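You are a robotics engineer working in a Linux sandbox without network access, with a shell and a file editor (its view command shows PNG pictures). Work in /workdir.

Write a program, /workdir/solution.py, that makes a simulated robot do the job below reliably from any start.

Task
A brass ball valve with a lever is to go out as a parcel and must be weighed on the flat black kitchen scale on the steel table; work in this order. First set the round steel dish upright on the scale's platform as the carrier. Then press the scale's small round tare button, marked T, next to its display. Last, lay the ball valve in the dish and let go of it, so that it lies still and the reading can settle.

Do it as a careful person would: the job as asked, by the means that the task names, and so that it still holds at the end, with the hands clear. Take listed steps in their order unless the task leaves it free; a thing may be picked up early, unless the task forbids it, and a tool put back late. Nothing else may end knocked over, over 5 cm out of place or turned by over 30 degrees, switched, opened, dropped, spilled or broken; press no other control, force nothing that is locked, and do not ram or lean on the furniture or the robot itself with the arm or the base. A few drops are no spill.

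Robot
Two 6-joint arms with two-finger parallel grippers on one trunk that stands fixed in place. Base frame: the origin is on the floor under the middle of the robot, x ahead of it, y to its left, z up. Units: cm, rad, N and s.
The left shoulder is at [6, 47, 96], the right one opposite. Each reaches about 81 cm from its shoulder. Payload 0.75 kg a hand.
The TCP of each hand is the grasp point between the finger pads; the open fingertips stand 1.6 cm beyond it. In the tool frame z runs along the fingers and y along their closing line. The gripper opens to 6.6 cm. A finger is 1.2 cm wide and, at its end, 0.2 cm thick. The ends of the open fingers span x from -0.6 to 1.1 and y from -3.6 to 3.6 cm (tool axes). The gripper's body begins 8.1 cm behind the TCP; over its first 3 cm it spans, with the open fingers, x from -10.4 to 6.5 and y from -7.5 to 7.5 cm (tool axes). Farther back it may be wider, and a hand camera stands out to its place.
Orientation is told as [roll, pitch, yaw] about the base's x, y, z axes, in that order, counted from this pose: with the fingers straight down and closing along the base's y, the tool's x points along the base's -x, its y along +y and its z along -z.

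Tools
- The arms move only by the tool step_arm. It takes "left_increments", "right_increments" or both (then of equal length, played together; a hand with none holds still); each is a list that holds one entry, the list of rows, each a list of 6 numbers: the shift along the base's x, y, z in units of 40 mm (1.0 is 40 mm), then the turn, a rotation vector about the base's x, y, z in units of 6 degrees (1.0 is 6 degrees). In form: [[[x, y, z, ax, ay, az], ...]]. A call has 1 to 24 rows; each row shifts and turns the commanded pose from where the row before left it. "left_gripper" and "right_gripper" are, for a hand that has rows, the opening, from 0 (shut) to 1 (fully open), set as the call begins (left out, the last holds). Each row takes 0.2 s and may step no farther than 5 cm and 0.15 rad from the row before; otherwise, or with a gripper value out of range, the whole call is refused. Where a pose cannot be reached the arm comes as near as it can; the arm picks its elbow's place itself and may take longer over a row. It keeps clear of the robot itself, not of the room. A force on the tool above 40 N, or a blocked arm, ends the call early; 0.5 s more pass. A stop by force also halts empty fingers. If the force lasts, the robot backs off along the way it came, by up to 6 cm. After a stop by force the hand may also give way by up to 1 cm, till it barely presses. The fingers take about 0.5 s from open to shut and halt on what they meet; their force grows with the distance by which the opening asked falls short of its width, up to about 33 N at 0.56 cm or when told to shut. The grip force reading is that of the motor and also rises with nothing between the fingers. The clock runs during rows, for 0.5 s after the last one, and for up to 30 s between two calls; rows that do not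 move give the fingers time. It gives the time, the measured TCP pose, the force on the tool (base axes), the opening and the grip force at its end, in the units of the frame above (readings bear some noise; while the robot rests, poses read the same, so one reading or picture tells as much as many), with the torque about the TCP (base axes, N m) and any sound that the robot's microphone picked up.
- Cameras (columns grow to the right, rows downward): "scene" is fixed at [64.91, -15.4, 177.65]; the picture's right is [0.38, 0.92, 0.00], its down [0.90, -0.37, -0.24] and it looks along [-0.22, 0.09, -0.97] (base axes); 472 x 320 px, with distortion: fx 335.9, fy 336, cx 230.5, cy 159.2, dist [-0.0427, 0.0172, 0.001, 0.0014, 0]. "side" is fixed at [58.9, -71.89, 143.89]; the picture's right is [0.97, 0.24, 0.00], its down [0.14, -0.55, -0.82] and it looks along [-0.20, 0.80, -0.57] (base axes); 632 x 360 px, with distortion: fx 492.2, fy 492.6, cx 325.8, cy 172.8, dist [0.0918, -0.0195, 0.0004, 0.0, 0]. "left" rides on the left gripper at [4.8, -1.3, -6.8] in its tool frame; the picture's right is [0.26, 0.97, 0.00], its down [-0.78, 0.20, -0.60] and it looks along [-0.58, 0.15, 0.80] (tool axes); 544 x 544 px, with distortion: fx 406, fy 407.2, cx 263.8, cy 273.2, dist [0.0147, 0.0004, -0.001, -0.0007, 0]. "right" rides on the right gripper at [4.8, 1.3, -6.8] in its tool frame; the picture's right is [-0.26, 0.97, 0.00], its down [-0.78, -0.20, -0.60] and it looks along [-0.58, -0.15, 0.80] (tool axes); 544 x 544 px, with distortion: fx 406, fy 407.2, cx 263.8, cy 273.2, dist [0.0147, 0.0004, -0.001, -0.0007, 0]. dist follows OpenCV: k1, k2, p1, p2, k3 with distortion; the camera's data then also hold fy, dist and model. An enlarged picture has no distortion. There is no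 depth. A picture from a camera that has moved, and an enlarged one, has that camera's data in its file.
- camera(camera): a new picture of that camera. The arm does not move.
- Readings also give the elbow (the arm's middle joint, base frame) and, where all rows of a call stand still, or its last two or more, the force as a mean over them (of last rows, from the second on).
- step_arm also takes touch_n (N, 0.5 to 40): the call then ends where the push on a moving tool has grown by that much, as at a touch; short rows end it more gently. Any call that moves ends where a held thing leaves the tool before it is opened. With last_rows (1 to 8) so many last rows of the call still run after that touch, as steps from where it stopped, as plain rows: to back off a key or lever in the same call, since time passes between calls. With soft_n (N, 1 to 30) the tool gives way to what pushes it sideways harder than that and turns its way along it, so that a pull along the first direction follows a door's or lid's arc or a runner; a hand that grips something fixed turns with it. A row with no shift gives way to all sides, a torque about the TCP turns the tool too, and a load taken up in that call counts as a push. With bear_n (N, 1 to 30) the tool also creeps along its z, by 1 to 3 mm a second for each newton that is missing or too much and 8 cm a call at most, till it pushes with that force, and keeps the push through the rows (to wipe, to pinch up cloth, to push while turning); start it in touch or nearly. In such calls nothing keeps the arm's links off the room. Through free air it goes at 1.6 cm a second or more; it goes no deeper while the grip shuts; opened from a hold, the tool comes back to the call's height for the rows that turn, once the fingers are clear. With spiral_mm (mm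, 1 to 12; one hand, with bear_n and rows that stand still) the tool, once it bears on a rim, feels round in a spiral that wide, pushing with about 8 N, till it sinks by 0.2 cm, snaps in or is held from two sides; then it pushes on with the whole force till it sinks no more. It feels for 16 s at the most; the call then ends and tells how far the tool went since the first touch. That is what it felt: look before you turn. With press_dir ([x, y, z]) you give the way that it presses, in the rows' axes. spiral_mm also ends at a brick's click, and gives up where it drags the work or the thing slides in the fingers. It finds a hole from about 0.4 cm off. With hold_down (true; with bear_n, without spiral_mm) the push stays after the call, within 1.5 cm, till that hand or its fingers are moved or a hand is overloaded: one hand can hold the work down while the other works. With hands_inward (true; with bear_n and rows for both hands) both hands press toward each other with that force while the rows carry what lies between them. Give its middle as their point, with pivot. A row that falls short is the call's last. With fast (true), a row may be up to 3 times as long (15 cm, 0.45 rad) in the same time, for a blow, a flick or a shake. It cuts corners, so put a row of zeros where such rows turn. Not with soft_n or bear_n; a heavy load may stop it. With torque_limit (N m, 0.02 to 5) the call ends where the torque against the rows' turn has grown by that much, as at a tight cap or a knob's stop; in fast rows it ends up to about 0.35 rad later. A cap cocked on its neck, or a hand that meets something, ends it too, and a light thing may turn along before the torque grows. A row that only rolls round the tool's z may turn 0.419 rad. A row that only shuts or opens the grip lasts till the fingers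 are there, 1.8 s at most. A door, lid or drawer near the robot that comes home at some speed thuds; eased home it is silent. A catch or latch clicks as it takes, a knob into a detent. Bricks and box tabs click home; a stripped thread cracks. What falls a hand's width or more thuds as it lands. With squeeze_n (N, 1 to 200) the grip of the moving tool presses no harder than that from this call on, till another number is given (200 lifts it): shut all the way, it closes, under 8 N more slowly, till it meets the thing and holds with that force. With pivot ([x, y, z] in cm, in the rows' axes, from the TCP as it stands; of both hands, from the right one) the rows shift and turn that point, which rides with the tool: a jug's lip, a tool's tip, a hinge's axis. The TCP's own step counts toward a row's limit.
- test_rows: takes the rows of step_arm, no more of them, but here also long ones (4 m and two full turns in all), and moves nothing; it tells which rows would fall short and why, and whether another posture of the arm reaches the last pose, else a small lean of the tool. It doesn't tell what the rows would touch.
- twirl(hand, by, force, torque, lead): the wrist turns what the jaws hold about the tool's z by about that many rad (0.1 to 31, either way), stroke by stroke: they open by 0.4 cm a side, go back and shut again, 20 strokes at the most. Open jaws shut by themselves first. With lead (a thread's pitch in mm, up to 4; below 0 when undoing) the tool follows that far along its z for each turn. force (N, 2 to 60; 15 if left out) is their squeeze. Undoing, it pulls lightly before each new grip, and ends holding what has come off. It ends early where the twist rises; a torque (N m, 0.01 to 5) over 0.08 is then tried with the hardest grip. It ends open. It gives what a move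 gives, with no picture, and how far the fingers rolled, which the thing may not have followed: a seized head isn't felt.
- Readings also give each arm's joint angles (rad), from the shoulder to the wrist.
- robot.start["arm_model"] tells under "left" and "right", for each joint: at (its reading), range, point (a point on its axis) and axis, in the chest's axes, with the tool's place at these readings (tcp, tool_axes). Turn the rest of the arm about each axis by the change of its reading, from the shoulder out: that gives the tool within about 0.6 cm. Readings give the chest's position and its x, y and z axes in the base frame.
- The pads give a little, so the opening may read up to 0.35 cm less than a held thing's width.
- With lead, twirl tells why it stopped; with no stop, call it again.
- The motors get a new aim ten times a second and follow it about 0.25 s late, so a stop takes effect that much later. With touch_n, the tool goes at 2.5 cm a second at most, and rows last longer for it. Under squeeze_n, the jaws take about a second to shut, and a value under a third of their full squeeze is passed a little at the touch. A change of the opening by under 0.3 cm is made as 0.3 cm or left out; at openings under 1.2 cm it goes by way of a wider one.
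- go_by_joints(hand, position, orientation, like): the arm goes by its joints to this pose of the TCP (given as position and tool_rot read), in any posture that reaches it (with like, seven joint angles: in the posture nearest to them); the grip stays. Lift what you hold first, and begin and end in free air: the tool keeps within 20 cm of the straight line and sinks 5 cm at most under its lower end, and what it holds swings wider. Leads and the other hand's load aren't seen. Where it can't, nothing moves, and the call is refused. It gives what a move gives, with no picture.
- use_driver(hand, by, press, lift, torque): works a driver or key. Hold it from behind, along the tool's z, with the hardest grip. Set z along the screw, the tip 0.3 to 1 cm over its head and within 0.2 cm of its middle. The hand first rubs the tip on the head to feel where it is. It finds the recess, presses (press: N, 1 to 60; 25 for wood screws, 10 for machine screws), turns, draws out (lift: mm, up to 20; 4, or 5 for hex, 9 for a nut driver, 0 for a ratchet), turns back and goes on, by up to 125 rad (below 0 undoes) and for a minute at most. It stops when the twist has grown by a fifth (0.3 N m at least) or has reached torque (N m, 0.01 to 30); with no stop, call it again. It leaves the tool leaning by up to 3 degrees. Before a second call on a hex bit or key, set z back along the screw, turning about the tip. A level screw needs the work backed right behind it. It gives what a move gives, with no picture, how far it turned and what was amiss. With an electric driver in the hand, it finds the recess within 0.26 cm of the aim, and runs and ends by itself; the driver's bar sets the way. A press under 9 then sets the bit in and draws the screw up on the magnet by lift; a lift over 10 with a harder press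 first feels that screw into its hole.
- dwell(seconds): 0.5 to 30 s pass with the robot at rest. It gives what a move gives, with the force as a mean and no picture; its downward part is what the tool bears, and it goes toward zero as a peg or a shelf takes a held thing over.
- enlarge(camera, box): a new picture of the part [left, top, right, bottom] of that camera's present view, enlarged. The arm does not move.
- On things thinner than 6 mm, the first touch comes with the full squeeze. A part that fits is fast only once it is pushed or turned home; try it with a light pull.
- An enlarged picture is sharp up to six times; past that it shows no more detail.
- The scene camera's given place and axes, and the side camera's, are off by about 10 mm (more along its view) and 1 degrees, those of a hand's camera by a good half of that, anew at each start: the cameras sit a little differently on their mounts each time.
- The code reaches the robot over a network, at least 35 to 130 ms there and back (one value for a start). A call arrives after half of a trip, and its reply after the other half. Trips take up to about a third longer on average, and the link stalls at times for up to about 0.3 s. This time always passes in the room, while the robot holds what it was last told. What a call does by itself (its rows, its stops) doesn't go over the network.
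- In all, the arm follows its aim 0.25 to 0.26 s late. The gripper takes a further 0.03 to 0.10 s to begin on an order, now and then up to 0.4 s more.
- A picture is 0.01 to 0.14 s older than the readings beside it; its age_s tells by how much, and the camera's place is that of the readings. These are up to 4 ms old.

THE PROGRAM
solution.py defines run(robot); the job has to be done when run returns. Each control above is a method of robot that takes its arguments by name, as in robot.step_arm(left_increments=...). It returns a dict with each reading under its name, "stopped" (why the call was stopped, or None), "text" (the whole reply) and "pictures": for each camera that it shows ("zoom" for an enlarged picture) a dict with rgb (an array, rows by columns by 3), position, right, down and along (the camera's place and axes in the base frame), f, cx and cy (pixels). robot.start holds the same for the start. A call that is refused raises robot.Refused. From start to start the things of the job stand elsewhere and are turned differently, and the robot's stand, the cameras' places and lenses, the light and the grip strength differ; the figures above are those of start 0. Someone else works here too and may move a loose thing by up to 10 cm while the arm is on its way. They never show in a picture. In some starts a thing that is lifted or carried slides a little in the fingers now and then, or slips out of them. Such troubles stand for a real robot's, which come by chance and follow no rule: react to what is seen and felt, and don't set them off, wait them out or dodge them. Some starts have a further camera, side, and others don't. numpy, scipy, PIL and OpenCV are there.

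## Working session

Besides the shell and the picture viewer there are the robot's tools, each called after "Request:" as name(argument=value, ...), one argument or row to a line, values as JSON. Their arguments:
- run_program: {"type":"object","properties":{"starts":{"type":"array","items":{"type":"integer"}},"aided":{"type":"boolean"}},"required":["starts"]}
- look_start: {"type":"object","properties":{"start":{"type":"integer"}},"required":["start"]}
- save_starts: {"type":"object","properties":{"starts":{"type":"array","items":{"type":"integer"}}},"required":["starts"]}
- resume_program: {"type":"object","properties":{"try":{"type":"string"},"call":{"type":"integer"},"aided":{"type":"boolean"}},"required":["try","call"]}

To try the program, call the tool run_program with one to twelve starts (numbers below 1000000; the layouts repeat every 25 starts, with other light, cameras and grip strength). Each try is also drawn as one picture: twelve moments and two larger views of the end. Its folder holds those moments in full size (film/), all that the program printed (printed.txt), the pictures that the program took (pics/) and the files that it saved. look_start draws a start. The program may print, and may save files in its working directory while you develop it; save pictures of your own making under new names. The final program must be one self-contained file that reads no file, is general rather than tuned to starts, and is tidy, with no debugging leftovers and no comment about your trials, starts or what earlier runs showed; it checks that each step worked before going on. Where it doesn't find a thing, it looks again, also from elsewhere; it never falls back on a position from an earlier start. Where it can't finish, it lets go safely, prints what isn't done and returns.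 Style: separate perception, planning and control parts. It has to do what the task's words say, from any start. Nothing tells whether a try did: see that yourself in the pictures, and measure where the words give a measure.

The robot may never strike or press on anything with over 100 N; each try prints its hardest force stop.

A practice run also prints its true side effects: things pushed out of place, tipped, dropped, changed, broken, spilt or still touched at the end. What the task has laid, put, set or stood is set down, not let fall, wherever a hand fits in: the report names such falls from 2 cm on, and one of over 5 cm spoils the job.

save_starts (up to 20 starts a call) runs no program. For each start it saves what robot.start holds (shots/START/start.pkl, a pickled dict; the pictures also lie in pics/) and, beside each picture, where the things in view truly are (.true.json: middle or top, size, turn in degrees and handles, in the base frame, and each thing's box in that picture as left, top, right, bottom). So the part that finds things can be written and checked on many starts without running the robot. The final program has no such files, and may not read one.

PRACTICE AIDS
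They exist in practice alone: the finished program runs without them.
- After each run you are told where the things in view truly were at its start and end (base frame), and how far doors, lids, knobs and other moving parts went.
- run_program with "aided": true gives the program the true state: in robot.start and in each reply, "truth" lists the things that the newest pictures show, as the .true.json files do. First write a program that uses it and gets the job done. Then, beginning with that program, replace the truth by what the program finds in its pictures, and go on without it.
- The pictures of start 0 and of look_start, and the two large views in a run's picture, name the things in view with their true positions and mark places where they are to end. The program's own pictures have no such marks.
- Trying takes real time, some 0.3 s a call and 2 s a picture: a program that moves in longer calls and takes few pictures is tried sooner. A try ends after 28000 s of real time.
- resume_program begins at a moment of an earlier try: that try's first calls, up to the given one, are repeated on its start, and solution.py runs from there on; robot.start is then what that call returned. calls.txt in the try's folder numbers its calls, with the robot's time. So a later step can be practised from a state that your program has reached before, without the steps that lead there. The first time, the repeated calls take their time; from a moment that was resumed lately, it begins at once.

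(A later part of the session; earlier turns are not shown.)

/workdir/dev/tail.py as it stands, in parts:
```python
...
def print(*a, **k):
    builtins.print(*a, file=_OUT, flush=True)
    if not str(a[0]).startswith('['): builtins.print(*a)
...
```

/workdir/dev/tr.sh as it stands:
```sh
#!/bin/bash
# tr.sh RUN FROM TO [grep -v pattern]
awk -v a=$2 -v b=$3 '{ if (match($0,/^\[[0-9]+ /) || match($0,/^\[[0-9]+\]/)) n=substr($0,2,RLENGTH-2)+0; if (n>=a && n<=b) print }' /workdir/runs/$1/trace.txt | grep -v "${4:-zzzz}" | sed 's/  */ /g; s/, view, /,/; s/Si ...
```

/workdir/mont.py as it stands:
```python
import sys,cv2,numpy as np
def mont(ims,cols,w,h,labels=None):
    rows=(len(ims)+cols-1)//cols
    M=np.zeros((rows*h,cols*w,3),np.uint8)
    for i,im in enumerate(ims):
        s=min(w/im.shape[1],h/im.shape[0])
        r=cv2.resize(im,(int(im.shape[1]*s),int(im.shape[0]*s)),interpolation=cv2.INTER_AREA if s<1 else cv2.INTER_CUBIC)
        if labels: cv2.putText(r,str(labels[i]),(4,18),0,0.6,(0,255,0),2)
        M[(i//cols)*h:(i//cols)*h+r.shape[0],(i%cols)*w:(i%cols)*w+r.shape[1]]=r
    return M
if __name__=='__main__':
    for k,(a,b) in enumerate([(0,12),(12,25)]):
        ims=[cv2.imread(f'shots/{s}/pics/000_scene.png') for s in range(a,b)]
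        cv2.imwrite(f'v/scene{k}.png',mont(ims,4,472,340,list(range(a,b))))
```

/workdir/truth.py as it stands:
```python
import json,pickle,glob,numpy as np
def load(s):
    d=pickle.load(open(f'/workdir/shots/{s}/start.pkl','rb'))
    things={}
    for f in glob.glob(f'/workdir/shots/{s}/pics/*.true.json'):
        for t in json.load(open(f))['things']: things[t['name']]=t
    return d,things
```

```bash
cd /workdir; W=230 dev/tr.sh 029_start407 0 92; python - <<'E'
import cv2,numpy as np,glob
z=sorted(glob.glob('runs/029_start407/pics/*zoom*.png')); print(z)
ims=[cv2.resize(cv2.imread(n),(426,288),interpolation=cv2.INTER_AREA) for n in z]
while len(ims)%3: ims.append(0*ims[0])
cv2.imwrite('v/p.png',np.vstack([np.hstack(ims[i:i+3]) for i in range(0,len(ims),3)]))
E
```

```text
[0] > survey()
[1] move(2..[ 29. 33. 110.] yaw 180, 3.00, inf) -> None left err [-0.07 -0.1 -0.44] F [6.3, -5.2, 1.1] w 6.60
[2] move(2..[ 29. -33. 110.] yaw 180, 3.00, inf) -> None right err [-0.19 0.16 -0.3 ] F [10.5, 8.9, 6.2] w 6.60
[3] sight(scale,False, None) -> ([50.34 9.58 85.53] yaw -1 cam [ 0. 0. -0.] score 0.95) | true [52.0, 8.9, 85.9] yaw -90.0
[3] sight(dish,False, None) -> ([ 41.84 -14.33 84.34] yaw 0 cam [ 0. 0. -0.] score 0.92) | true [43.7, -15.1, 87.1] yaw -55.0
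[3] sight(valve,False, None) -> ([66.01 -7.22 86.73] yaw 126 score 0.87) | true [67.8, -7.7, 87.2] yaw 125.0
[3] > calibrate()
[5] note_bottle(2..view) -> None [ 75.2 -34.2 85. ] yaw 80 skew {'left': array([0., 0., 0.]), 'right': array([0., 0., 0.])}
[6] move(2..[ 38.39 17.88 107.81] yaw 140 tilt 10, 3.00, inf) -> None left err [-0.04 0.08 -0.04] F [-11.6, 12.3, -8.4] w 6.60
[8] move(2..[ 29. 33. 110.] yaw 180, 3.00, inf) -> None left err [-0.07 -0.11 0.07] F [10.5, -6.7, 6.4] w 6.60
[9] move(2..[ 36.54 -2.77 102.69] yaw -128 tilt 25, 3.00, inf) -> None right err [ 0.06 -0.27 -0.22] F [-10.4, -16.8, -5.2] w 6.60
[11] move(2..[ 29. -33. 110.] yaw 180, 3.00, inf) -> None right err [0.11 0.13 0.01] F [10.8, 9.1, 6.6] w 6.60
[13] > survey()
[14] sight(scale,False, None) -> ([51.61 8.51 86.73] yaw -0 cam [ 0. -0. 0.] score 0.95) | true [52.0, 8.9, 85.9] yaw -90.0
[14] sight(dish,False, None) -> ([ 42.95 -15.43 84.96] yaw 0 cam [-0. 0. -0.] score 0.92) | true [43.7, -15.1, 87.1] yaw -55.0
[14] sight(valve,False, None) -> ([67.3 -8.3 86.69] yaw 126 score 0.89) | true [67.8, -7.7, 87.2] yaw 125.0
[16] note_bottle(4..view) -> None [ 71.2 -35.8 84.95] yaw 100 skew {'left': array([ 2.59, -0.91, -3.43]), 'right': array([ 2.77, 2.85, -3.05])}
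[16] plan_handling(dish (False,)) -> Transfer(right Grip(dish at [ 2.15 -6.67 3.35] lean 15 askew -0 open 4.2) to [41.55 -8.83 84.95] yaw 15 final False cost 0.0) (1.8s)
[16] > inspect(right, dish)
[17] move(2..[ 36.59 -17.82 101.92] yaw -139, 3.00, inf) -> None right err [-0.02 0.03 0.09] F [-11.1, -13.8, -5.8] w 6.60
[18] sight(dish,True, None) -> ([ 43.68 -15.35 84.99] yaw 0 cam [-1.09 -0.41 0.04] score 0.83) | true [43.7, -15.1, 87.1] yaw -55.0
[18] plan_handling(dish (False, 'right')) -> Transfer(right Grip(dish at [ 2.15 -6.67 3.35] lean 15 askew -0 open 4.2) to [41.55 -8.83 84.95] yaw 15 final False cost 0.0) (2.3s)
[18] > take(right, Grip(dish at [ 2.15 -6.67 3.35] lean 15 askew -0 open 4.2))
[19] opening right 4.2 w 4.20 
[20] move(2..[ 46.16 -23.27 94.97] yaw -165 tilt 15, 3.00, inf) -> None right err [-0.12 0. 0.25] F [-12.4, -5.8, -0.2] w 4.20
[21] follow(dish, right) -> [-0.45 0.11 0. ] yaw 0 [ 43.22 -15.24 84.98] yaw 0| true [43.7, -15.1, 87.1] yaw -55.0
[22] move(1..[ 45.52 -22.47 91.31] yaw -165 tilt 15, 0.80, inf) -> None right err [0.15 0.05 0.06] F [4.1, 1.2, 6.6] w 4.20
[23] follow(dish, right) -> [0.04 0.04 0. ] yaw 0 [ 43.27 -15.2 84.89] yaw 0| true [43.7, -15.1, 87.1] yaw -55.0
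[24] move(1..[ 45.41 -21.87 88.24] yaw -165 tilt 15, 0.80, 0.45) -> None right err [ 0.05 -0.11 -0.11] F [5.6, 2.0, 6.6] w 4.20
[25] opening right 0.0 w 0.40 | true [43.7, -15.2, 87.1] yaw -55.0
[26] move(1..[ 45.41 -21.87 91.44] yaw -165 tilt 19, 0.70) -> None right err [-0.17 -0.15 -0.21] F [-0.9, -0.3, -13.6] w 0.36| true [43.7, -15.3, 90.0] yaw -56.0 tilt 3
[26] > put(right, Grip(dish at [ 2.15 -6.67 3.35] lean 15 askew -0 open 4.2), [41.55 -8.83 84.95] yaw 15, False)
[27] move(2..[ 45.35 -14.72 91.5 ] yaw -150 tilt 19, 1.60, 0.70) -> None right err [ 0.25 -0.05 0.03] F [-20.2, -14.2, -6.4] w 0.36| true [42.3, -8.7, 90.5] yaw -41.0 tilt 2
[27] > set_down(right, Grip(dish at [ 2.15 -6.67 3.35] lean 15 askew -0 open 4.2), [ 45.35 -14.72 88.3 ] yaw -150 tilt 19)
[38] feel_down([ 45.35 -14.72 86.8 ] yaw -150 tilt 19, 0.60) -> None [ 45.48 -14.64 87.97] yaw -149 tilt 19 F [4.6, 0.8, 8.7] w 0.36
[40] opening right 4.2 w 4.24 | true [42.1, -8.6, 87.1] yaw -40.0
[41] move(1..[ 46.13 -15.98 94.47] yaw -149 tilt 19, 1.00) -> None right err [-0.21 0.29 -0.02] F [-3.3, -0.4, -9.9] w 4.24
[41] > survey()
[42] move(2..[ 29. -33. 110.] yaw 180, 3.00, inf) -> None right err [0.12 0. 0.07] F [11.9, 6.8, 7.2] w 4.24
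[43] opening right 6.6 w 6.60 
[44] sight(scale,False, None) -> ([51.6 8.51 86.72] yaw -0 score 0.95) | true [52.0, 8.9, 85.9] yaw -90.0
[44] sight(dish,False, None) -> ([41.44 -8.95 84.96] yaw 0 cam [ 0. -0. -0.] score 0.92) | true [42.1, -8.6, 87.1] yaw -40.0
[44] sight(valve,False, None) -> ([67.31 -8.28 86.69] yaw 126 score 0.88) | true [67.8, -7.7, 87.2] yaw 125.0
[44] plan_handling(dish (False,)) -> Transfer(left Grip(dish at [-3.8 5.89 3.35] lean 15 askew 0 open 4.2) to [53.4 8.49 86.72] yaw 20 final True cost 0.3) (0.2s)
[44] > inspect(left, dish)
[45] move(2..[ 34.4 0.62 100.58] yaw 122 tilt 15, 3.00, inf) -> None left err [ 0.11 0.07 -0.17] F [-10.5, 17.7, -5.3] w 6.60
[46] sight(dish,True, None) -> ([41.58 -8.57 85.19] yaw 0 cam [ 0.24 -0.55 -0.11] score 0.84) | true [42.1, -8.6, 87.1] yaw -40.0
[46] plan_handling(dish (False, 'left')) -> Transfer(left Grip(dish at [-3.8 5.89 3.35] lean 15 askew 0 open 4.2) to [53.4 8.49 86.72] yaw 20 final True cost 0.3) (0.2s)
[46] > take(left, Grip(dish at [-3.8 5.89 3.35] lean 15 askew 0 open 4.2))
[47] opening left 4.2 w 4.20 
[48] move(2..[37.13 -1.56 95.17] yaw 30 tilt 15, 3.00, inf) -> None left err [ 0.04 0.04 -0.06] F [-13.3, 18.6, -3.0] w 4.20
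[49] follow(dish, left) -> [ 0.24 -0.2 0. ] yaw 0 [41.82 -8.78 85.13] yaw 0| true [42.1, -8.6, 87.1] yaw -40.0
[50] move(1..[37.73 -2.38 91.47] yaw 30 tilt 15, 0.80, inf) -> None left err [ 0.06 -0.02 -0.04] F [3.8, -5.7, 6.1] w 4.20
[51] follow(dish, left) -> [0.12 0.05 0. ] yaw 0 [41.94 -8.73 85.2 ] yaw 0| true [42.1, -8.6, 87.1] yaw -40.0
[52] move(1..[38.14 -2.84 88.55] yaw 30 tilt 15, 0.80, 0.45) -> None left err [0.08 0.03 0.04] F [-0.7, -0.3, 5.2] w 4.20
[53] opening left 0.0 w 0.26 | true [41.6, -8.8, 87.1] yaw -46.0
[54] move(1..[38.14 -2.84 91.75] yaw 30 tilt 19, 0.70) -> None left err [ 0. 0.21 -0.03] F [17.0, -24.9, -2.3] w 0.24| true [41.3, -8.8, 90.1] yaw -47.0 tilt 1
[54] > put(left, Grip(dish at [-3.8 5.89 3.35] lean 15 askew 0 open 4.2), [53.4 8.49 86.72] yaw 20, True)
[55] move(2..[47.81 12.73 93.27] yaw 50 tilt 19, 1.60, 0.70) -> None left err [-0.34 -0.17 0.06] F [7.4, -7.2, -7.6] w 0.24| true [52.4, 7.7, 91.6] yaw -28.0 tilt 2
[57] follow(scale, left, 2..[53.04 8.29 89.99] yaw 20) -> [0. 0. 0.] yaw 0 [51.6 8.51 86.72] yaw -0| true [52.0, 8.9, 85.9] yaw -90.0
[57] > set_down(left, Grip(dish at [-3.8 5.89 3.35] lean 15 askew 0 open 4.2), [47.81 12.73 90.07] yaw 50 tilt 19)
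[66] feel_down([47.81 12.73 88.57] yaw 50 tilt 19, 0.60) -> None [47.91 12.68 90.36] yaw 50 tilt 19 F [2.8, -1.9, 9.8] w 0.24
[68] opening left 4.2 w 4.24 | true [52.9, 7.8, 88.9] yaw -27.0
[69] move(1..[46.58 13.66 96.93] yaw 50 tilt 19, 1.00) -> None left err [ 0.01 -0.11 0.12] F [1.9, -1.0, -8.3] w 4.24
[69] > survey()
[71] move(2..[ 29. 33. 110.] yaw 180, 3.00, inf) -> None left err [ 0.12 -0.25 0.05] F [10.7, -7.3, 6.9] w 4.24
[72] opening left 6.6 w 6.60 
[73] sight(scale,False, None) -> ([51.59 8.49 86.71] yaw -0 cam [-0. -0. 0.] score 0.94) | true [52.0, 8.9, 85.9] yaw -90.0
[73] sight(dish,False, None) -> ([52.47 7.44 86.8 ] yaw 0 cam [-0. 0. 0.] score 0.74) | true [52.9, 7.8, 88.9] yaw -27.0
[73] sight(valve,False, None) -> ([67.27 -8.29 86.7 ] yaw 125 score 0.89) | true [67.8, -7.7, 87.2] yaw 125.0
[73] > tare()
[74] move(2..[36.78 7.53 97.77] yaw 162 tilt 10, 3.00, inf) -> None left err [-0.16 -0.25 -0.12] F [-11.1, 17.4, -5.3] w 6.60
[75] sight(scale,True, None) -> ([51.56 8.59 86.57] yaw -0 cam [-0.45 0.56 -0.51] score 0.89) | true [52.0, 8.9, 85.9] yaw -90.0
[76] opening left 0.0 w 0.00 
[77] move(2..[42.98 3.12 92.5 ] yaw 160 tilt 15, 3.00, inf) -> None left err [ 0.14 0.06 -0.11] F [-15.2, 18.1, -2.2] w 0.00
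[78] follow(scale, left, 2..[52.47 7.44 86.8 ] yaw 0) -> [0.1 0.26 0. ] yaw 0 [51.66 8.85 86.74] yaw -0| true [52.0, 8.9, 85.9] yaw -90.0
[79] move(1..[43.08 3.38 89.7 ] yaw 160 tilt 15, 0.70) -> None left err [0.09 0.09 0.2 ] F [3.5, -4.2, 5.5] w 0.00
 !! heard 83 click
[85] feel_down([43.08 3.38 87.5 ] yaw 160 tilt 15, 0.80) -> None [43.03 3.35 88.63] yaw 160 tilt 15 F [4.9, -8.0, 19.5] w 0.00
[86] move(1..[43.08 3.38 92.5 ] yaw 160 tilt 15, 1.00) -> None left err [-0.17 0.11 0.05] F [-1.4, 2.0, -9.2] w 0.00
[87] move(2..[ 29. 33. 110.] yaw 180, 3.00, inf) -> None left err [-0.02 0.03 0.03] F [8.2, -5.6, 3.4] w 0.00
[88] opening left 6.6 w 6.60 
[89] sight(scale,False) -> ([51.7 8.59 86.73] yaw -1 cam [-0. 0. -0.] score 0.84) | true [52.0, 8.9, 85.9] yaw -90.0
[89] display_is_zero() -> False 
Setback: the scale did not take the tare
[89] > survey()
[90] sight(scale,False, None) -> None | true [52.0, 8.9, 85.9] yaw -90.0
[90] sight(dish,False, None) -> ([52.47 7.43 86.8 ] yaw 0 score 0.73) | true [52.9, 7.8, 88.9] yaw -27.0
[90] sight(valve,False, None) -> ([67.28 -8.3 86.68] yaw 126 score 0.89) | true [67.8, -7.7, 87.2] yaw 125.0
[91] sight(scale,False, None) -> ([51.61 8.5 86.74] yaw -0 score 0.96) | true [52.0, 8.9, 85.9] yaw -90.0
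[91] > tare()
[92] move(2..[38.5 10.37 97.8 ] yaw 132 tilt 10, 3.00, inf) -> None left err [ 0.07 0.11 -0.12] F [-13.2, 14.1, -3.7] w 6.60
['runs/029_start407/pics/110_zoom.png', 'runs/029_start407/pics/131_zoom.png', 'runs/029_start407/pics/151_zoom.png', 'runs/029_start407/pics/171_zoom.png', 'runs/029_start407/pics/241_zoom.png']
```

View /workdir/v/p.png

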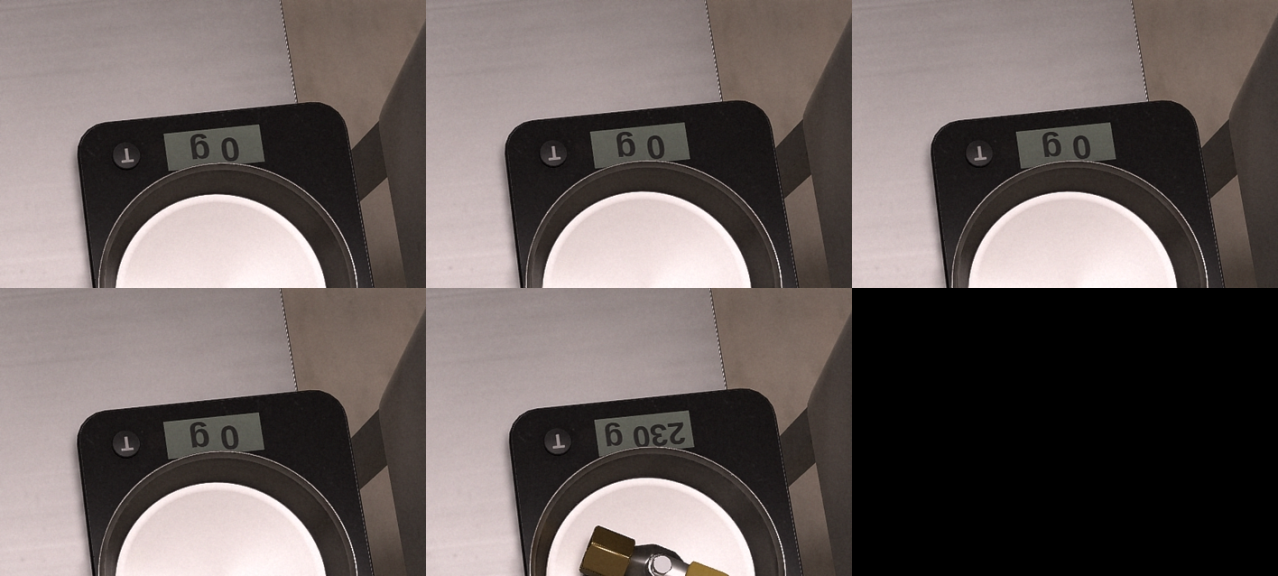

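```bash
cd /workdir; cat src/b_perception.py
```

```text
# ===================================================================================== Perception
# A model is fitted with eight numbers: a turn of the camera about its pivot (3), and the thing's
# shift (3), turn about the vertical and roll about its own x. Each has a spread that tells how
# far it may be off; a spread of nought holds it fixed.

def spreads(camera=0.0, level=0.0, height=0.0, yaw=0.0, roll=0.0):
    return np.array([camera, camera, camera, level, level, height, yaw, roll])


def displaced(pose, change):
    upright = turn("z", change[..., 6]) @ shift(*-origin(pose)) @ pose @ turn("x", change[..., 7])
    upright[..., :3, 3] = origin(pose) + change[..., 3:6]
    return upright


@dataclass
class Sighting:
    pose: np.ndarray
    camera_turn: np.ndarray
    score: float


def best_of(fits, least=0.0):
    """The Sighting with the best score, if that is above the least; else None."""
    return max((fit for fit in fits if fit and fit.score > least), key=lambda fit: fit.score,
               default=None)


class View:
    """A picture without distortion, and where its camera is."""

    def __init__(self, picture):
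        self.focal = np.array([picture["f"], picture.get("fy", picture["f"])], float)
        self.centre = np.array([picture["cx"], picture["cy"]], float)
        lens = np.array([[self.focal[0], 0, self.centre[0]],
                         [0, self.focal[1], self.centre[1]], [0, 0, 1]])
        self.size = picture["rgb"].shape[1::-1]
        distortion = np.array(picture.get("dist", np.zeros(5)), float)
        maps = cv2.initUndistortRectifyMap(lens, distortion, None, lens, self.size, cv2.CV_32FC1)
        self.rgb = cv2.remap(np.asarray(picture["rgb"], np.float32), *maps, cv2.INTER_LINEAR,
                             borderMode=cv2.BORDER_REPLICATE)
        self.clear = np.pad(np.ones((self.size[1] - 6, self.size[0] - 6), np.uint8), 3)
        u, _, v = np.linalg.svd(np.array([picture[k] for k in ("right", "down", "along")]).T)
        self.pose = shift(*picture["position"])
        self.pose[:3, :3] = u @ v
        self.pivot = origin(self.pose).copy()
        grey = cv2.GaussianBlur(self.rgb.mean(2), (0, 0), 0.8)
        self.slope = np.stack(np.gradient(grey)[::-1], -1)

    def relative(self, pose, change):
        """The thing's pose in the camera's frame, with both changed."""
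        return inverse(twisted(self.pose, change[..., :3], self.pivot)) @ displaced(pose, change)

    def pinhole(self, points):
        return self.centre + self.focal * points[..., :2] / np.maximum(points[..., 2:], 0.3)

    def pixels(self, points):
        return self.pinhole(apply(inverse(self.pose), points))

    def on_level(self, pixels, height):
        """Where the rays through these pixels meet a level plane."""
        flat = (np.asarray(pixels) - self.centre) / self.focal
        rays = np.concatenate([flat, np.ones_like(flat[..., :1])], -1) @ self.pose[:3, :3].T
        eye = origin(self.pose)
        return eye + rays * (height - eye[2]) / np.minimum(rays[..., 2:], -0.02)

    def pixels_per_cm(self, point):
        return self.focal[0] / max(apply(inverse(self.pose), point)[2], 3.0)

    def lookup(self, image, pixels):
        """The image's values at the nearest pixels."""
        column = np.clip(pixels[..., 0] + 0.5, 0, self.size[0] - 1).astype(int)
        row = np.clip(pixels[..., 1] + 0.5, 0, self.size[1] - 1).astype(int)
        return image[row, column]

    def shows(self, points):
        return self.lookup(self.clear, self.pixels(points)) > 0

    def covered(self, points):
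        """A copy in which what lies behind the hull of these points is left out of all fits."""
        view = copy.copy(self)
        view.clear = self.clear.copy()
        hull = cv2.convexHull(self.pixels(points).clip(-9e3, 9e3).astype(np.int32))
        cv2.fillConvexPoly(view.clear, hull, 0)
        cv2.polylines(view.clear, [hull], True, 0, 9)
        return view

    def tints(self):
        """Green over blue and red over green, as logarithms and without the colour cast."""
        log = np.log(cv2.GaussianBlur(self.rgb, (0, 0), 0.7) + 12)
        tints = np.stack([log[..., 1] - log[..., 2], log[..., 0] - log[..., 1]])
        neutral = (self.rgb.max(2) < 245) & (self.rgb.min(2) > 60) & (tints[0] < 0.4)
        if neutral.sum() > 100:
            tints -= np.median(tints[:, neutral], 1)[:, None, None]
        return tints


def solve(residuals, change, spread, steps):
    """A Gauss-Newton step on a batched residual function, with the spreads as a prior."""
    free = np.flatnonzero(spread)
    probes = np.tile(change, (len(free) + 1, 1))
    probes[np.arange(1, len(probes)), free] += steps[free]
    values = residuals(probes)
    slopes = (values[1:] - values[0]) / steps[free, None]
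    prior = spread[free] ** -2.0
    result = change.copy()
    result[free] -= np.linalg.solve(slopes @ slopes.T + np.diag(prior),
                                    slopes @ values[0] + prior * change[free])
    return result


class Outline:
    """Edges as points and tangents; a side of 1 is brighter on the right hand, 0 is unknown."""

    def __init__(self, *curves):
        self.points = np.concatenate([(c[1:] + c[:-1]) / 2 for c, _ in curves])
        tangents = np.concatenate([np.diff(c, axis=0) for c, _ in curves])
        self.tangents = tangents / np.linalg.norm(tangents, axis=1, keepdims=True)
        self.sides = np.concatenate([np.full(len(c) - 1, side) for c, side in curves])

    def project(self, view, relative, stride=1):
        """Pixels and unit normals of the points."""
        pixels = view.pinhole(apply(relative, self.points[::stride]))
        along = view.pinhole(apply(relative, (self.points + 0.02 * self.tangents)[::stride]))
        along -= pixels
        along /= np.linalg.norm(along, axis=-1, keepdims=True) + 1e-9
        return pixels, along[..., ::-1] * (-1, 1)

    def edges(self, view, relative, span):
        """For each point the best edge within span pixels: where, its normal, seen, found."""
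        pixels, normals = self.project(view, relative)
        offsets = np.arange(-span - 0.5, span + 0.6, 0.5)
        probes = (pixels[:, None] + offsets[:, None] * normals[:, None]).astype(np.float32)
        slope = cv2.remap(view.slope, probes[..., 0], probes[..., 1], cv2.INTER_LINEAR)
        across = (slope * normals[:, None]).sum(-1)
        strength = np.where(self.sides[:, None], across * self.sides[:, None], abs(across))
        strength *= abs(across) > 0.85 * np.linalg.norm(slope, axis=-1)
        before, middle, after = strength[:, :-2], strength[:, 1:-1], strength[:, 2:]
        peaks = middle * ((middle >= before) & (middle >= after) & (middle > 1.5))
        merit = np.sqrt(peaks) * np.exp(-0.5 * (offsets[1:-1] / span) ** 2)
        best = np.arange(len(pixels)), merit.argmax(1)
        bend = np.minimum(before[best] - 2 * middle[best] + after[best], -1e-6)
        offset = offsets[1 + best[1]] + (0.25 * (before[best] - after[best]) / bend).clip(-.3, .3)
        seen = view.lookup(view.clear, pixels) > 0
        places = pixels + offset[:, None] * normals
        return places, normals, seen, seen & (merit[best] > 0)

    def refine(self, view, pose, change, spread, span, least=0.45):
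        """Draw the outline onto the picture's edges; gives the change and how well it lies.

        The score suffers where less than the share least of the outline is in view.
        """
        while True:
            places, normals, seen, found = self.edges(view, view.relative(pose, change), span)
            if found.sum() < 12:
                return change, 0.0

            def misses(changes):
                pixels = view.pinhole(apply(view.relative(pose, changes), self.points[found]))
                return ((pixels - places[found]) * normals[found]).sum(-1)

            if span <= 1.5:
                close = np.exp(-0.5 * misses(change) ** 2).sum()
                return change, close / max(seen.sum(), least * len(seen))
            for _ in range(2):
                noise = np.hypot(0.3 * span, misses(change)) * np.sqrt(found.sum() / 40)
                change = solve(lambda c: misses(c) / noise, change, spread, np.full(8, 1e-4))
            span = max(1.5, 0.72 * span)

    def promising(self, view, pose, changes, tolerance, count):
        """Those of the changes that best line the outline up with the picture's blurred edges."""
        slope = view.slope / np.sqrt((view.slope ** 2).sum(-1, keepdims=True) + 16)
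        slope = slope * view.clear[..., None]
        x, y = slope[..., 0], slope[..., 1]
        field = cv2.GaussianBlur(np.dstack([x * x - y * y, 2 * x * y, x * x + y * y]),
                                 (0, 0), tolerance)
        field = field[..., :2] / (field[..., 2:] + 0.25 / tolerance)
        field = np.where(view.clear[..., None], field, 0)
        stride = max(1, len(self.points) // 56)
        merits, places = [], []
        for part in np.array_split(changes, len(changes) // 4000 + 1):
            pixels, normals = self.project(view, view.relative(pose, part), stride)
            x, y, here = normals[..., 0], normals[..., 1], view.lookup(field, pixels)
            seen = np.maximum(view.lookup(view.clear, pixels).mean(-1), 0.7)
            agreement = here[..., 0] * (x * x - y * y) + here[..., 1] * 2 * x * y
            merits.append(agreement.mean(-1) / seen)
            places.append(pixels[:, ::12].astype(np.float32))
        merits, places = np.concatenate(merits), np.concatenate(places)
        chosen = []
        for index in np.argsort(-merits)[:600]:
            if all(abs(places[index] - places[other]).max() > tolerance for other in chosen):
                chosen.append(index)
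                if len(chosen) == count:
                    break
        return changes[chosen]

    def fit(self, view, pose, spread, samples=12000, tolerance=0.8, least=0.45):
        """The best fit near a pose; tolerance (cm) is how closely the search has to hit it."""
        span = float(np.clip(tolerance * view.pixels_per_cm(origin(pose)), 2.5, 16))
        changes = spread * np.random.default_rng(0).uniform(-2, 2, (samples, 8))
        seeds = self.promising(view, pose, changes, 0.7 * span, 14)
        fits = [self.refine(view, pose, seed, spread, 1.5 * span, least)
                for seed in (np.zeros(8), *seeds)]
        change, score = max(fits, key=lambda fit: fit[1] - 0.004 * (
            (fit[0] / np.maximum(spread, 1e-6)) ** 2).sum())
        return Sighting(displaced(pose, change), change[:3], score)


def circle(centre, radius, count):
    angle = np.linspace(0, 2 * np.pi, count + 1)
    return centre + radius * np.stack([np.cos(angle), np.sin(angle), 0 * angle], -1)


def line(first, second, count):
    return np.linspace(first, second, count + 1)


def rounded_box(centre, half, radius, step):
    """The sides and corners of a level box, counter-clockwise, as separate curves."""
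    signs = np.array([(1, 1, 0), (-1, 1, 0), (-1, -1, 0), (1, -1, 0)])
    hubs = centre + signs * (half[0] - radius, half[1] - radius, 0)
    arcs = [circle(hub, radius, 20)[5 * i:5 * i + 6] for i, hub in enumerate(hubs)]
    ends = [(arcs[i - 1][-1], arcs[i][0]) for i in range(4)]
    sides = [line(a, b, int(np.linalg.norm(a - b) / step)) for a, b in ends]
    return sides + (arcs if radius else [])


def scale_outline(eye=None):
    """The scale's top; given the eye (scale frame), without edges that show their flank."""
    rim = rounded_box(np.zeros(3), SCALE_HALF, SCALE_CORNER, 0.45)
    if eye is not None:
        rim = [c for c in rim
               if np.cross(c[-1] - c[0], eye - c[0])[2] > -np.linalg.norm(c[-1] - c[0])]
    window = rounded_box(np.array(DISPLAY), DISPLAY_HALF, 0.0, 0.25)
    return Outline(*[(curve, 1) for curve in rim], *[(curve, -1) for curve in window])


def dish_outline(eye):
    """The dish's rim, and as much of its floor's edge as the eye (dish frame) sees over the rim."""
    floor = circle((0, 0, DISH_FLOOR_HEIGHT), DISH_FLOOR, 90)
    over_rim = floor + (eye - floor) * DISH_DEPTH / (eye[2] - DISH_FLOOR_HEIGHT)
    seen = np.flatnonzero(np.linalg.norm(over_rim[:-1, :2], axis=1) < DISH_RIM - 0.3)
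    return Outline((circle((0, 0, DISH_HEIGHT), DISH_RIM, 110), 0),
                   *[(floor[i:i + 2], 0) for i in seen])


def finger_outline(opening):
    """The edges of both fingers that the hand's camera sees against the room (tool frame)."""
    curves, inset = [], (0.15, 0, 0)
    for side, corners in zip((1, -1), finger_corners(opening, (0.0, 0.3, 2.6, 4.0))):
        curves += [(line(corners[1, 1, 1], corners[2, 1, 1], 23), side),
                   (line(corners[0, 0, 0] + inset, corners[0, 1, 0] - inset, 12), side),
                   (line(corners[3, 0, 0], corners[1, 0, 0], 25), side)]
    return Outline(*curves)


def rings(*sections, sides=12):
    """Points round the x axis, for sections given as place and radius."""
    return np.array([(x, radius * np.sin(angle), radius * np.cos(angle))
                     for x, radius in sections for angle in np.arange(sides) * 2 * np.pi / sides])


def slab(outline, low, high):
    """A level plate with this half outline, mirrored in y."""
    return np.array([(x, side * y, z) for x, y in outline for side in (-1, 1) for z in (low, high)])


# The valve's convex parts (two nuts, body, stem, lever, grip), each with its tone in brass_tones.
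VALVE_PARTS = (
    (rings((-VALVE_HALF, 1.38), (-4.1, 1.53), (-1.72, 1.53), sides=6), 1.0),
    (rings((1.72, 1.53), (4.1, 1.53), (VALVE_HALF, 1.38), sides=6), 1.0),
    (rings((-1.72, 1.15), (-0.6, VALVE_RADIUS), (0.6, VALVE_RADIUS), (1.72, 1.15)), 0.0),
    (rings((1.5, 0.75), (2.7, 0.75), (3.45, 0.5), sides=8)[:, ::-1], 0.0),
    (slab(((0.0, 0.7), (1.63, 0.7)), 2.7, 2.9), 0.0),
    (slab(((1.63, 0.81), (3.55, 0.81), (4.1, 0.57), (4.35, 0.2)), 2.95, 3.45), 1.6),
)


def ramp(values, low, high):
    return np.clip((values - low) / (high - low), 0, 1)


def brass_tones(view):
    """About 1 on brass, 1.6 on the lever's yellow grip and 0 elsewhere."""
    yellow, red = view.tints()
    yellow = yellow - 1.5 * np.maximum(red - 0.3, 0)
    return (ramp(yellow, 0.12, 0.28) + 0.6 * ramp(yellow, 0.44, 0.58)).astype(np.float32)


class ValvePatch:
    """The part of a picture round a guessed place, compared with renderings of the valve."""
    SIZE, PIXELS_PER_CM = 256, 14.0

    def __init__(self, view, tones, place):
        self.view = view
        self.zoom = self.PIXELS_PER_CM / view.pixels_per_cm(place)
        self.corner = view.pixels(place) - self.SIZE / 2 / self.zoom
        warp = np.c_[self.zoom * np.eye(2), -self.zoom * self.corner]
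        trust = view.clear * (1 - 0.7 * ramp(view.rgb.min(2), 200, 235) * (tones < 0.5))
        self.tones, self.trust = (
            cv2.pyrDown(cv2.warpAffine(image.astype(np.float32), warp, (self.SIZE, self.SIZE)))
            for image in (tones, trust))

    def render(self, relative):
        image = np.zeros((self.SIZE, self.SIZE), np.float32)
< truncated lines 308-316 >
...     """How well the valve covers the patch; less, where under the share least of it shows."""
        drawn = self.render(self.view.relative(pose, change))
        near = cv2.GaussianBlur(drawn, (0, 0), 9) > 0.01
        weight = self.trust * np.where(near, 1.0, 0.3)
        shown = (drawn * (self.trust > 0.1)).sum() / (drawn.sum() + 1e-6)
        overlap = 2 * (weight * drawn * self.tones).sum()
        total = (weight * (drawn ** 2 + self.tones ** 2)).sum() + 1e-6
        return min(1, shown / least) * overlap / total

    def slide(self, pose):
        """The pose moved over the table to where it best covers the patch, and its merit."""
        drawn = cv2.pyrDown(self.render(self.view.relative(pose, np.zeros(8))))[12:-12, 12:-12]
        tones, trust = (cv2.pyrDown(image) for image in (self.tones * self.trust, self.trust))
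        merit = (2 * cv2.matchTemplate(tones, drawn, cv2.TM_CCORR)
                 - cv2.matchTemplate(trust, drawn ** 2, cv2.TM_CCORR))
        _, best, _, where = cv2.minMaxLoc(merit)
        pixel = self.view.pixels(origin(pose)) + (np.array(where) - 12) * 4 / self.zoom
        return best, shift(*(self.view.on_level(pixel, pose[2, 3]) - origin(pose))) @ pose

    def refine(self, pose, spread, least=0.5):
        reach = self.view.focal[0] / self.view.pixels_per_cm(origin(pose))
        change = np.zeros(8)
        for blur in (3.0, 3.0, 2.0, 2.0, 1.4, 1.4, 1.0, 1.0, 1.0):
            def misses(changes):
                return np.array([cv2.GaussianBlur(self.trust * (self.render(relative) - self.tones),
                                                  (0, 0), blur).ravel()
                                 for relative in self.view.relative(pose, changes)]) * blur / 4

            steps = 0.07 * blur * np.array([*[1 / reach] * 3, 1, 1, 1, 0.3, 0.4])
            change = solve(misses, change, spread, steps)
        return Sighting(displaced(pose, change), change[:3], self.likeness(pose, change, least))


def fit_valve(view, tones, place, spread):
    """The best fit of the valve near a place, standing on its foot or lying on a side."""
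    patch = ValvePatch(view, tones, place)
    fits = []
    for roll, count, doubt in ((0.0, 3, 0.0), (105 * DEG, 1, 0.03), (-105 * DEG, 1, 0.03)):
        poses = shift(*place) @ turn("z", np.arange(0, 360, 15) * DEG) @ turn("x", roll)
        seeds = sorted(map(patch.slide, poses), key=lambda seed: -seed[0])[:count]
        free = spread + spreads(yaw=30 * DEG, roll=20 * DEG if roll else 0.0)
        for _, pose in seeds:
            fit = patch.refine(pose, free)
            fits.append(replace(fit, score=fit.score - doubt))
    return best_of(fits)


def brass_places(view, tones, height):
    """Places on a level where brass shows, each fit for the valve's middle; likeliest first."""
    count, _, stats, centres = cv2.connectedComponentsWithStats(
        ((tones > 0.6) & (view.clear > 0)).astype(np.uint8))
    places = view.on_level(centres[1:], height + 0.8)
    areas = np.array([stats[i + 1, cv2.CC_STAT_AREA] / view.pixels_per_cm(places[i]) ** 2
                      for i in range(count - 1)])
    groups = []
    free = (areas > 0.3) & (areas < 60) & (abs(places[:, 0] - 58) < 40) & (abs(places[:, 1]) < 65)
    while free.any() and len(groups) < 8:
        largest = np.flatnonzero(free)[areas[free].argmax()]
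        apart = np.linalg.norm(centres[1:] - centres[1 + largest], axis=1)
        group = free & (apart < 8 * view.pixels_per_cm(places[largest]))
        middle = np.average(centres[1:][group], 0, np.sqrt(areas[group]))
        groups.append(view.on_level(middle, height + 0.8) - (0, 0, 0.8))
        free &= ~group
    return groups


def find_valve(view, guess, spread, anywhere):
    """The valve near a guess, or anywhere at its height, or None.

    Other brass fittings resemble it, so a fit has to be better where nothing tells its place.
    It may be worse in a coarse picture, where the lever can lose its colour.
    """
    tones, coarse = brass_tones(view), view.pixels_per_cm(origin(guess)) < 6.5
    fits = [fit_valve(view, tones, place, spread + spreads(level=3.0))
            for place in brass_places(view, tones, guess[2, 3])
            if anywhere or distance(shift(*place), guess) < STRAY]
    return best_of(fits, 0.78 if anywhere else 0.55 if coarse else 0.7)


def fit_dish(view, guess, spread):
    """The best fit of the dish within twice the spread of a guess."""
    outline = dish_outline(apply(inverse(guess), origin(view.pose)))
    rough = outline.fit(view, guess, spread, samples=int(8000 + 150 * spread[3] ** 2))
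    outline = dish_outline(apply(inverse(rough.pose), origin(view.pose)))
    start = np.r_[rough.camera_turn, origin(rough.pose) - origin(guess), 0, 0]
    change, score = outline.refine(view, guess, start, spread, 3.0)
    return Sighting(displaced(guess, change), change[:3], score)


def find_dish(view, world, guess, spread, reach):
    """The dish close to a guess or else within twice the reach, however it rests there, or None."""
    level = shift(*origin(guess)[:2], world.table)
    farther = (fit_dish(view, rest, spread + spreads(level=reach)).pose
               for rest in (level, *world.dish_rests(guess)))
    for place in itertools.chain([guess], farther):
        fit = best_of((fit_dish(view, rest, spread + spreads(level=1.2))
                       for rest in world.dish_rests(place)), 0.55)
        if fit:
            return fit
    return None


def find_scale(view, guess, spread):
    """The scale within twice the spread of a guess, or None."""
    if spread[6] > 10 * DEG:
        rough = scale_outline().fit(view, guess, spread, int(20000 + 500 * spread[3] ** 2), 1.3)
        near = np.minimum(spread, spreads(np.inf, 1.0, np.inf, 3 * DEG))
        return best_of(find_scale(view, rough.pose @ turn("z", way), near) for way in (0, np.pi))
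    fit = scale_outline(apply(inverse(guess), origin(view.pose))).fit(view, guess, spread)
    window = Outline(*[(c, -1) for c in rounded_box(np.array(DISPLAY), DISPLAY_HALF, 0.0, 0.25)])
    found = window.edges(view, view.relative(fit.pose, np.r_[fit.camera_turn, np.zeros(5)]), 2.0)[3]
    return fit if fit.score > 0.55 and found.mean() > 0.5 else None


def redness(view):
    yellow, red = view.tints()
    return ramp(red - np.maximum(yellow, 0), 0.35, 0.7)


def bottle_likeness(view, red, poses):
    """For each pose, how well the bottle's flanks and foot part what is red from what isn't."""
    eye = apply(inverse(poses), origin(view.pose))
    borders = [(side, z, 0.97) for side in (-90, 90) for z in (0.8, 2.0, 3.2, 12.5, 14.0)]
    borders += [(side, 0.1, 0.9) for side in (-50, -25, 0, 25, 50)]
    side, z, width = np.array(borders).T
    angle = np.arctan2(eye[:, 1], eye[:, 0])[:, None] + side * DEG
    outward = np.stack([np.cos(angle), np.sin(angle), 0 * angle], -1)
    half = np.r_[BOTTLE_HALF, 0]
    edge = outward * half ** 2 * (width / np.linalg.norm(outward * half, axis=-1))[..., None]
    edge[..., 2] = z
    contrast, seen = 0.0, True
    for step, sign in ((-0.7, 0.5), (-0.3, 0.5), (0.3, -0.5), (0.8, -0.5)):
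        pixels = view.pixels(apply(poses, edge + step * outward))
        contrast = contrast + sign * view.lookup(red, pixels)
        seen = seen & (view.lookup(view.clear, pixels) > 0)
    return (contrast * seen).sum(1) / np.maximum(seen.sum(1), 11)


def find_bottle(views, table):
    """The pose of the red bottle that suits all the views best, or None."""
    reds = [redness(view) for view in views]
    x, y = grid(np.arange(30, 95, 0.4), np.arange(-65, 55, 0.4))
    feet = np.stack([x, y, np.full(len(x), table)], -1)
    near = [view.lookup(cv2.dilate(red, np.ones((9, 9))), view.pixels(feet + (0, 0, 1))) > 0.5
            for view, red in zip(views, reds)]
    feet = feet[np.any(near, 0)]
    if not len(feet):
        return None
    index, yaw = grid(np.arange(len(feet)), np.arange(0, 180, 20) * DEG)
    poses = shift(*feet[index].T) @ turn("z", yaw)
    scores = np.array([bottle_likeness(view, red, poses) for view, red in zip(views, reds)])
    best = scores.sum(0).argmax()
    return poses[best] if scores[:, best].max() > 0.4 else None


def read_display(view, scale):
    """Whether the display shows "0 g": True or False, or None where it can't be read."""
    down, right = grid(np.arange(1.05, -1.05, -0.025), np.arange(2.85, -2.85, -0.025))
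    points = apply(scale, DISPLAY + np.stack([down, right, 0 * down], -1))
    if not view.shows(points).all():
        return None
    pixels = view.pixels(points).astype(np.float32).reshape(len(np.unique(down)), -1, 2)
    grey = cv2.remap(view.rgb.mean(2), pixels[..., 0], pixels[..., 1], cv2.INTER_LINEAR)
    grey = cv2.GaussianBlur(grey, (0, 0), 1.2)
    depth = cv2.morphologyEx(grey, cv2.MORPH_BLACKHAT, np.ones((19, 19)))
    ink = (depth > max(0.5 * np.percentile(depth, 98), 8)).astype(np.uint8)
    _, labels, stats, _ = cv2.connectedComponentsWithStats(ink)
    glyphs = sorted((left, i) for i, (left, _, _, _, area) in enumerate(stats) if i and area > 90)
    if len(glyphs) < 2:
        return None
    first = labels == glyphs[0][1]
    loops, links = cv2.findContours(first.astype(np.uint8), cv2.RETR_CCOMP, cv2.CHAIN_APPROX_NONE)
    holes = [cv2.boundingRect(loop)[3] for loop, link in zip(loops, links[0]) if link[3] >= 0]
    return len(glyphs) == 2 and max(holes, default=0) > 0.55 * first.any(1).sum()


def past(view, name, pose):
    """The view without what the dish, the valve or a hand hides."""
    if name == "dish":
        points = thing_balls("dish")[0] * (1.08, 1.08, 1.05)
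    elif name == "valve":
        points = 1.15 * np.concatenate([part for part, _ in VALVE_PARTS])
    else:
        centres, radii, _ = hand_balls(FULL_OPENING)
        ways = np.r_[np.eye(3), -np.eye(3)]
        points = np.concatenate([centres + np.outer(radii, way) for way in ways])
    return view.covered(apply(pose, points))


def outline_in(view, name, pose):
    eye = apply(inverse(pose), origin(view.pose))
    return dish_outline(eye) if name == "dish" else scale_outline(eye)


def can_follow(name, view, last):
    """Whether enough of a thing would show in a view to tell if it is still there."""
    if name == "valve":
        return True
    return view.shows(apply(last, outline_in(view, name, last).points)).mean() > 0.15


def follow(name, view, last):
    """A thing's pose close to its last one, or None if it isn't there."""
    if name == "valve":
        free = spreads(0.3 * DEG, 0.8, 0.4, 10 * DEG, 0.0 if is_upright(last) else 10 * DEG)
        fit = ValvePatch(view, brass_tones(view), origin(last)).refine(last, free, least=0.1)
        return fit.pose if fit.score > 0.76 and distance(fit.pose, last) < 1.8 else None
    free = spreads(0.3 * DEG, 0.7, 0.25, 1 * DEG * (name == "scale"))
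    fit = outline_in(view, name, last).fit(view, last, free, 6000, 0.3, least=0.2)
    return fit.pose if fit.score > 0.5 else None


def sight(world, name, view, spread, target=None):
    """A thing in a view, or None: sought round a target, else its last place, else anywhere."""
    last = getattr(world, name)
    anywhere = last is None and target is None
    guess = shift(53, 0, 0) if anywhere else last.copy() if target is None else shift(*target)
    wide = 20.0 if anywhere else STRAY / 2
    if name == "scale":
        if world.dish is not None:
            view = past(view, "dish", world.dish)
        guess[2, 3] = world.table + SCALE_HEIGHT
        fit = last is not None and find_scale(view, last, spread + spreads(level=1.2, yaw=1 * DEG))
        return fit or find_scale(view, guess, spreads(spread[0], wide, 0.8, 90 * DEG))
    if name == "dish":
        return find_dish(view, world, guess, spread, wide)
    for _ in range(2):
        guess[2, 3] = world.valve_height(guess)
        fit = find_valve(view, guess, spread, anywhere)
        if not fit or abs(world.valve_height(fit.pose) - guess[2, 3]) < 0.5:
            break
        guess = fit.pose.copy()
    return fit


class Eyes:
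    """Takes pictures and keeps what has been learnt of the cameras' true places."""

    def __init__(self, robot):
        self.robot = robot
        self.fixed = {name: np.eye(4) for name in ("scene", "side")
                      if name in robot.start["pictures"]}
        self.latest = {}
        self.mounts = {}

    def corrected(self, camera, picture):
        view = View(picture)
        view.pose = self.fixed[camera] @ view.pose
        view.pivot = origin(view.pose)
        return view

    def from_room(self, camera):
        picture = self.robot.camera(camera=camera)["pictures"][camera]
        self.latest[camera] = self.corrected(camera, picture)
        return self.latest[camera]

    def close_up(self, camera, point, radius):
        """An enlarged view of a fixed camera round a point, or None if it doesn't show it."""
        whole = self.latest[camera]
        if not whole.shows(point):
            return None
        size = np.array(whole.size)
        half = size * min(radius * whole.pixels_per_cm(point) / size[1], 0.5)
        centre = whole.pixels(point).clip(half, size - half)
        box = [int(value) for value in (*(centre - half), *(centre + half))]
        picture = self.robot.enlarge(camera=camera, box=box)["pictures"]["zoom"]
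        return self.corrected(camera, picture)

    def register(self, camera, scale):
        """Correct a fixed camera's place, so that it sees the scale where a hand has seen it."""
        view = self.from_room(camera)
        fit = find_scale(view, scale, spreads(camera=0.7 * DEG, level=1.4, height=1.2))
        if fit:
            pose = shift(*(origin(scale) - origin(fit.pose))) @ twisted(view.pose, fit.camera_turn)
            self.fixed[camera] = pose @ inverse(view.pose) @ self.fixed[camera]
            view.pose, view.pivot = pose, origin(pose)

    def from_hand(self, arm):
        """A hand's view; the first one also finds how the camera sits, by the fingers in it."""
        view = View(self.robot.camera(camera=arm.hand)["pictures"][arm.hand])
        if arm.hand not in self.mounts:
            free = spreads(0.4 * DEG, 0.6, 0.6)
            fit = finger_outline(arm.width()).fit(view, arm.measured(), free, 6000, 0.3)
            if fit.score < 0.7:
                raise Setback(f"the {arm.hand} camera doesn't show its fingers clearly")
            self.mounts[arm.hand] = inverse(fit.pose) @ twisted(view.pose, fit.camera_turn)
        view.pose, view.pivot = arm.pose() @ self.mounts[arm.hand], origin(arm.pose())
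        for finger in finger_corners(arm.width(), (0.0, 5.5)):
            view = view.covered(apply(arm.pose(), finger.reshape(-1, 3)))
        return view

    def past_hand(self, camera, arm):
        """The view of a hand's own camera or of a fixed one, without what that hand hides."""
        if camera == arm.hand:
            return self.from_hand(arm)
        return past(self.from_room(camera), "hand", arm.pose())
```

```bash
cd /workdir; cat dev/lib.py; cat dev/ed.py; ls runs | sed 's/_start.*//' | uniq -c | tr '\n' ' '; ls runs/*/log.pkl | wc -l; du -sh runs; nproc
```

```text
import sys,pickle,time,glob,os
sys.path.insert(0,'/workdir')
from mont import mont
from truth import load
for _f in sorted(glob.glob('/workdir/src/*.py')): exec(compile(open(_f).read(),_f,'exec'))
np.set_printoptions(precision=2,suppress=True,linewidth=200)
def rpose(r,h):
    T=shift(*r[h+'_position']); T[:3,:3]=Rotation.from_euler('xyz',r[h+'_tool_rot']).as_matrix(); return T@turn('y',np.pi)
def draw(view,outline,s,im=None,col=(0,255,0),z=1):
    if im is None: im=cv2.resize((view.rgb[...,::-1]*(0.6+0.4*view.clear[...,None])).astype(np.uint8),None,fx=z,fy=z,interpolation=cv2.INTER_CUBIC)
    u,_=outline.project(view,view.relative(s.pose,np.r_[s.camera_turn,np.zeros(5)]))
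    for p in u: cv2.circle(im,tuple((((p+.5)*z-.5)*16).clip(-1e5,1e5).astype(int).tolist()),12,col,-1,cv2.LINE_AA,4)
    return im
def log(r): return pickle.load(open((glob.glob(f'/workdir/runs/{r}/log.pkl') or glob.glob(f'/workdir/runs/{r}*/log.pkl'))[0],'rb'))
def truth(x,n): 
    for t in x.get('truth',[]): 
        if t['name']==n: return t
_cal={}
def logview(r,i,st,L=None):
    L=L or log(r); d,T=load(st); x=L[i][1]; k,p=list(x['pictures'].items())[0]; v=View(p)
    if k in HANDS:
        if (st,k) not in _cal:
            w=View(d['pictures'][k]); P=rpose(d,k)
            f=finger_outline(d[k+'_gripper_width']).fit(w,P,spreads(.4*DEG,.6,.6),samples=6000,tolerance=.3)
            _cal[st,k]=inverse(f.pose)@twisted(w.pose,f.camera_turn)
        P=rpose(x['state'],k); v.pivot=origin(P); v.pose=P@_cal[st,k]
        for f in finger_corners(x['state'][k+'_gripper_width'],(0,5.5)): v.cover(apply(P,f.reshape(-1,3)))
    for t in x.get('truth',[]): T[t['name']]=t
    return v,T
def drawvalve(v,f,im=None,z=1,crop=True):
    if im is None: im=cv2.resize((v.rgb[...,::-1]*(0.6+0.4*v.clear[...,None])).astype(np.uint8),None,fx=z,fy=z,interpolation=cv2.INTER_CUBIC)
    M=v.relative(f.pose,np.r_[f.camera_turn,np.zeros(5)])
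    for P,t in VALVE_PARTS:
        h=cv2.convexHull((((v.pinhole(apply(M,P))+.5)*z-.5)*16).clip(-1e5,1e5).astype(np.int32)); cv2.polylines(im,[h],True,(0,255,0) if t else (255,128,0),1,cv2.LINE_AA,4)
    if crop:
        u=(v.pinhole(origin(M))*z).astype(int); r=int(7*z*v.focal[0]/M[2,3]); 
        c=im[max(0,u[1]-r):max(0,u[1]+r),max(0,u[0]-r):max(0,u[0]+r)]
        if c.size: im=c
    return im
def rollof(T): return np.arctan2(T[2,1],T[2,2])
def runview(L,n):
    """The view of call n as the program saw it, the world before it, and the truth."""
    x=L[n-1][1]; k,p=list(x['pictures'].items())[0]; v=View(p); cam=x['args']['camera']
    if cam in HANDS:
        P=twisted(rpose(x['state'],cam),x['skew'][cam]); v.pose=P@x['mounts'][cam]; v.pivot=origin(P)
        for f in finger_corners(x['state'][cam+'_gripper_width'],(0,5.5)): v=v.covered(apply(P,f.reshape(-1,3)))
    else: v.pose=x['fixed'][cam]@v.pose; v.pivot=origin(v.pose)
    T={}
    for _,y in L[:n]:
        for t in y.get('truth',[]): T[t['name']]=t
    return v,World(**x['world']),T,cam
A='/workdir/src/a_common.py'; B='/workdir/src/b_perception.py'; C='/workdir/src/c_planning.py'; D='/workdir/src/d_control.py'; E='/workdir/src/e_job.py'
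def sub(path, old, new, count=1):
    s=open(path).read()
    assert s.count(old)>=1, (path, old)
    open(path,'w').write(s.replace(old,new) if count==0 else s.replace(old,new,count))
def between(path, first, last, new):
    s=open(path).read(); i=s.index(first); j=len(s) if last is None else s.index(last,i+1)
    open(path,'w').write(s[:i]+new+s[j:])
      1 003       1 004       1 005       1 006       1 007       1 008       6 009       3 010       4 011      12 012       1 013      12 014       8 015       8 016      12 017       3 018      12 019      12 020      12 021       1 022       1 023       6 024       3 025       8 026       8 027      12 028       2 029 90
5.7G	runs
2
```

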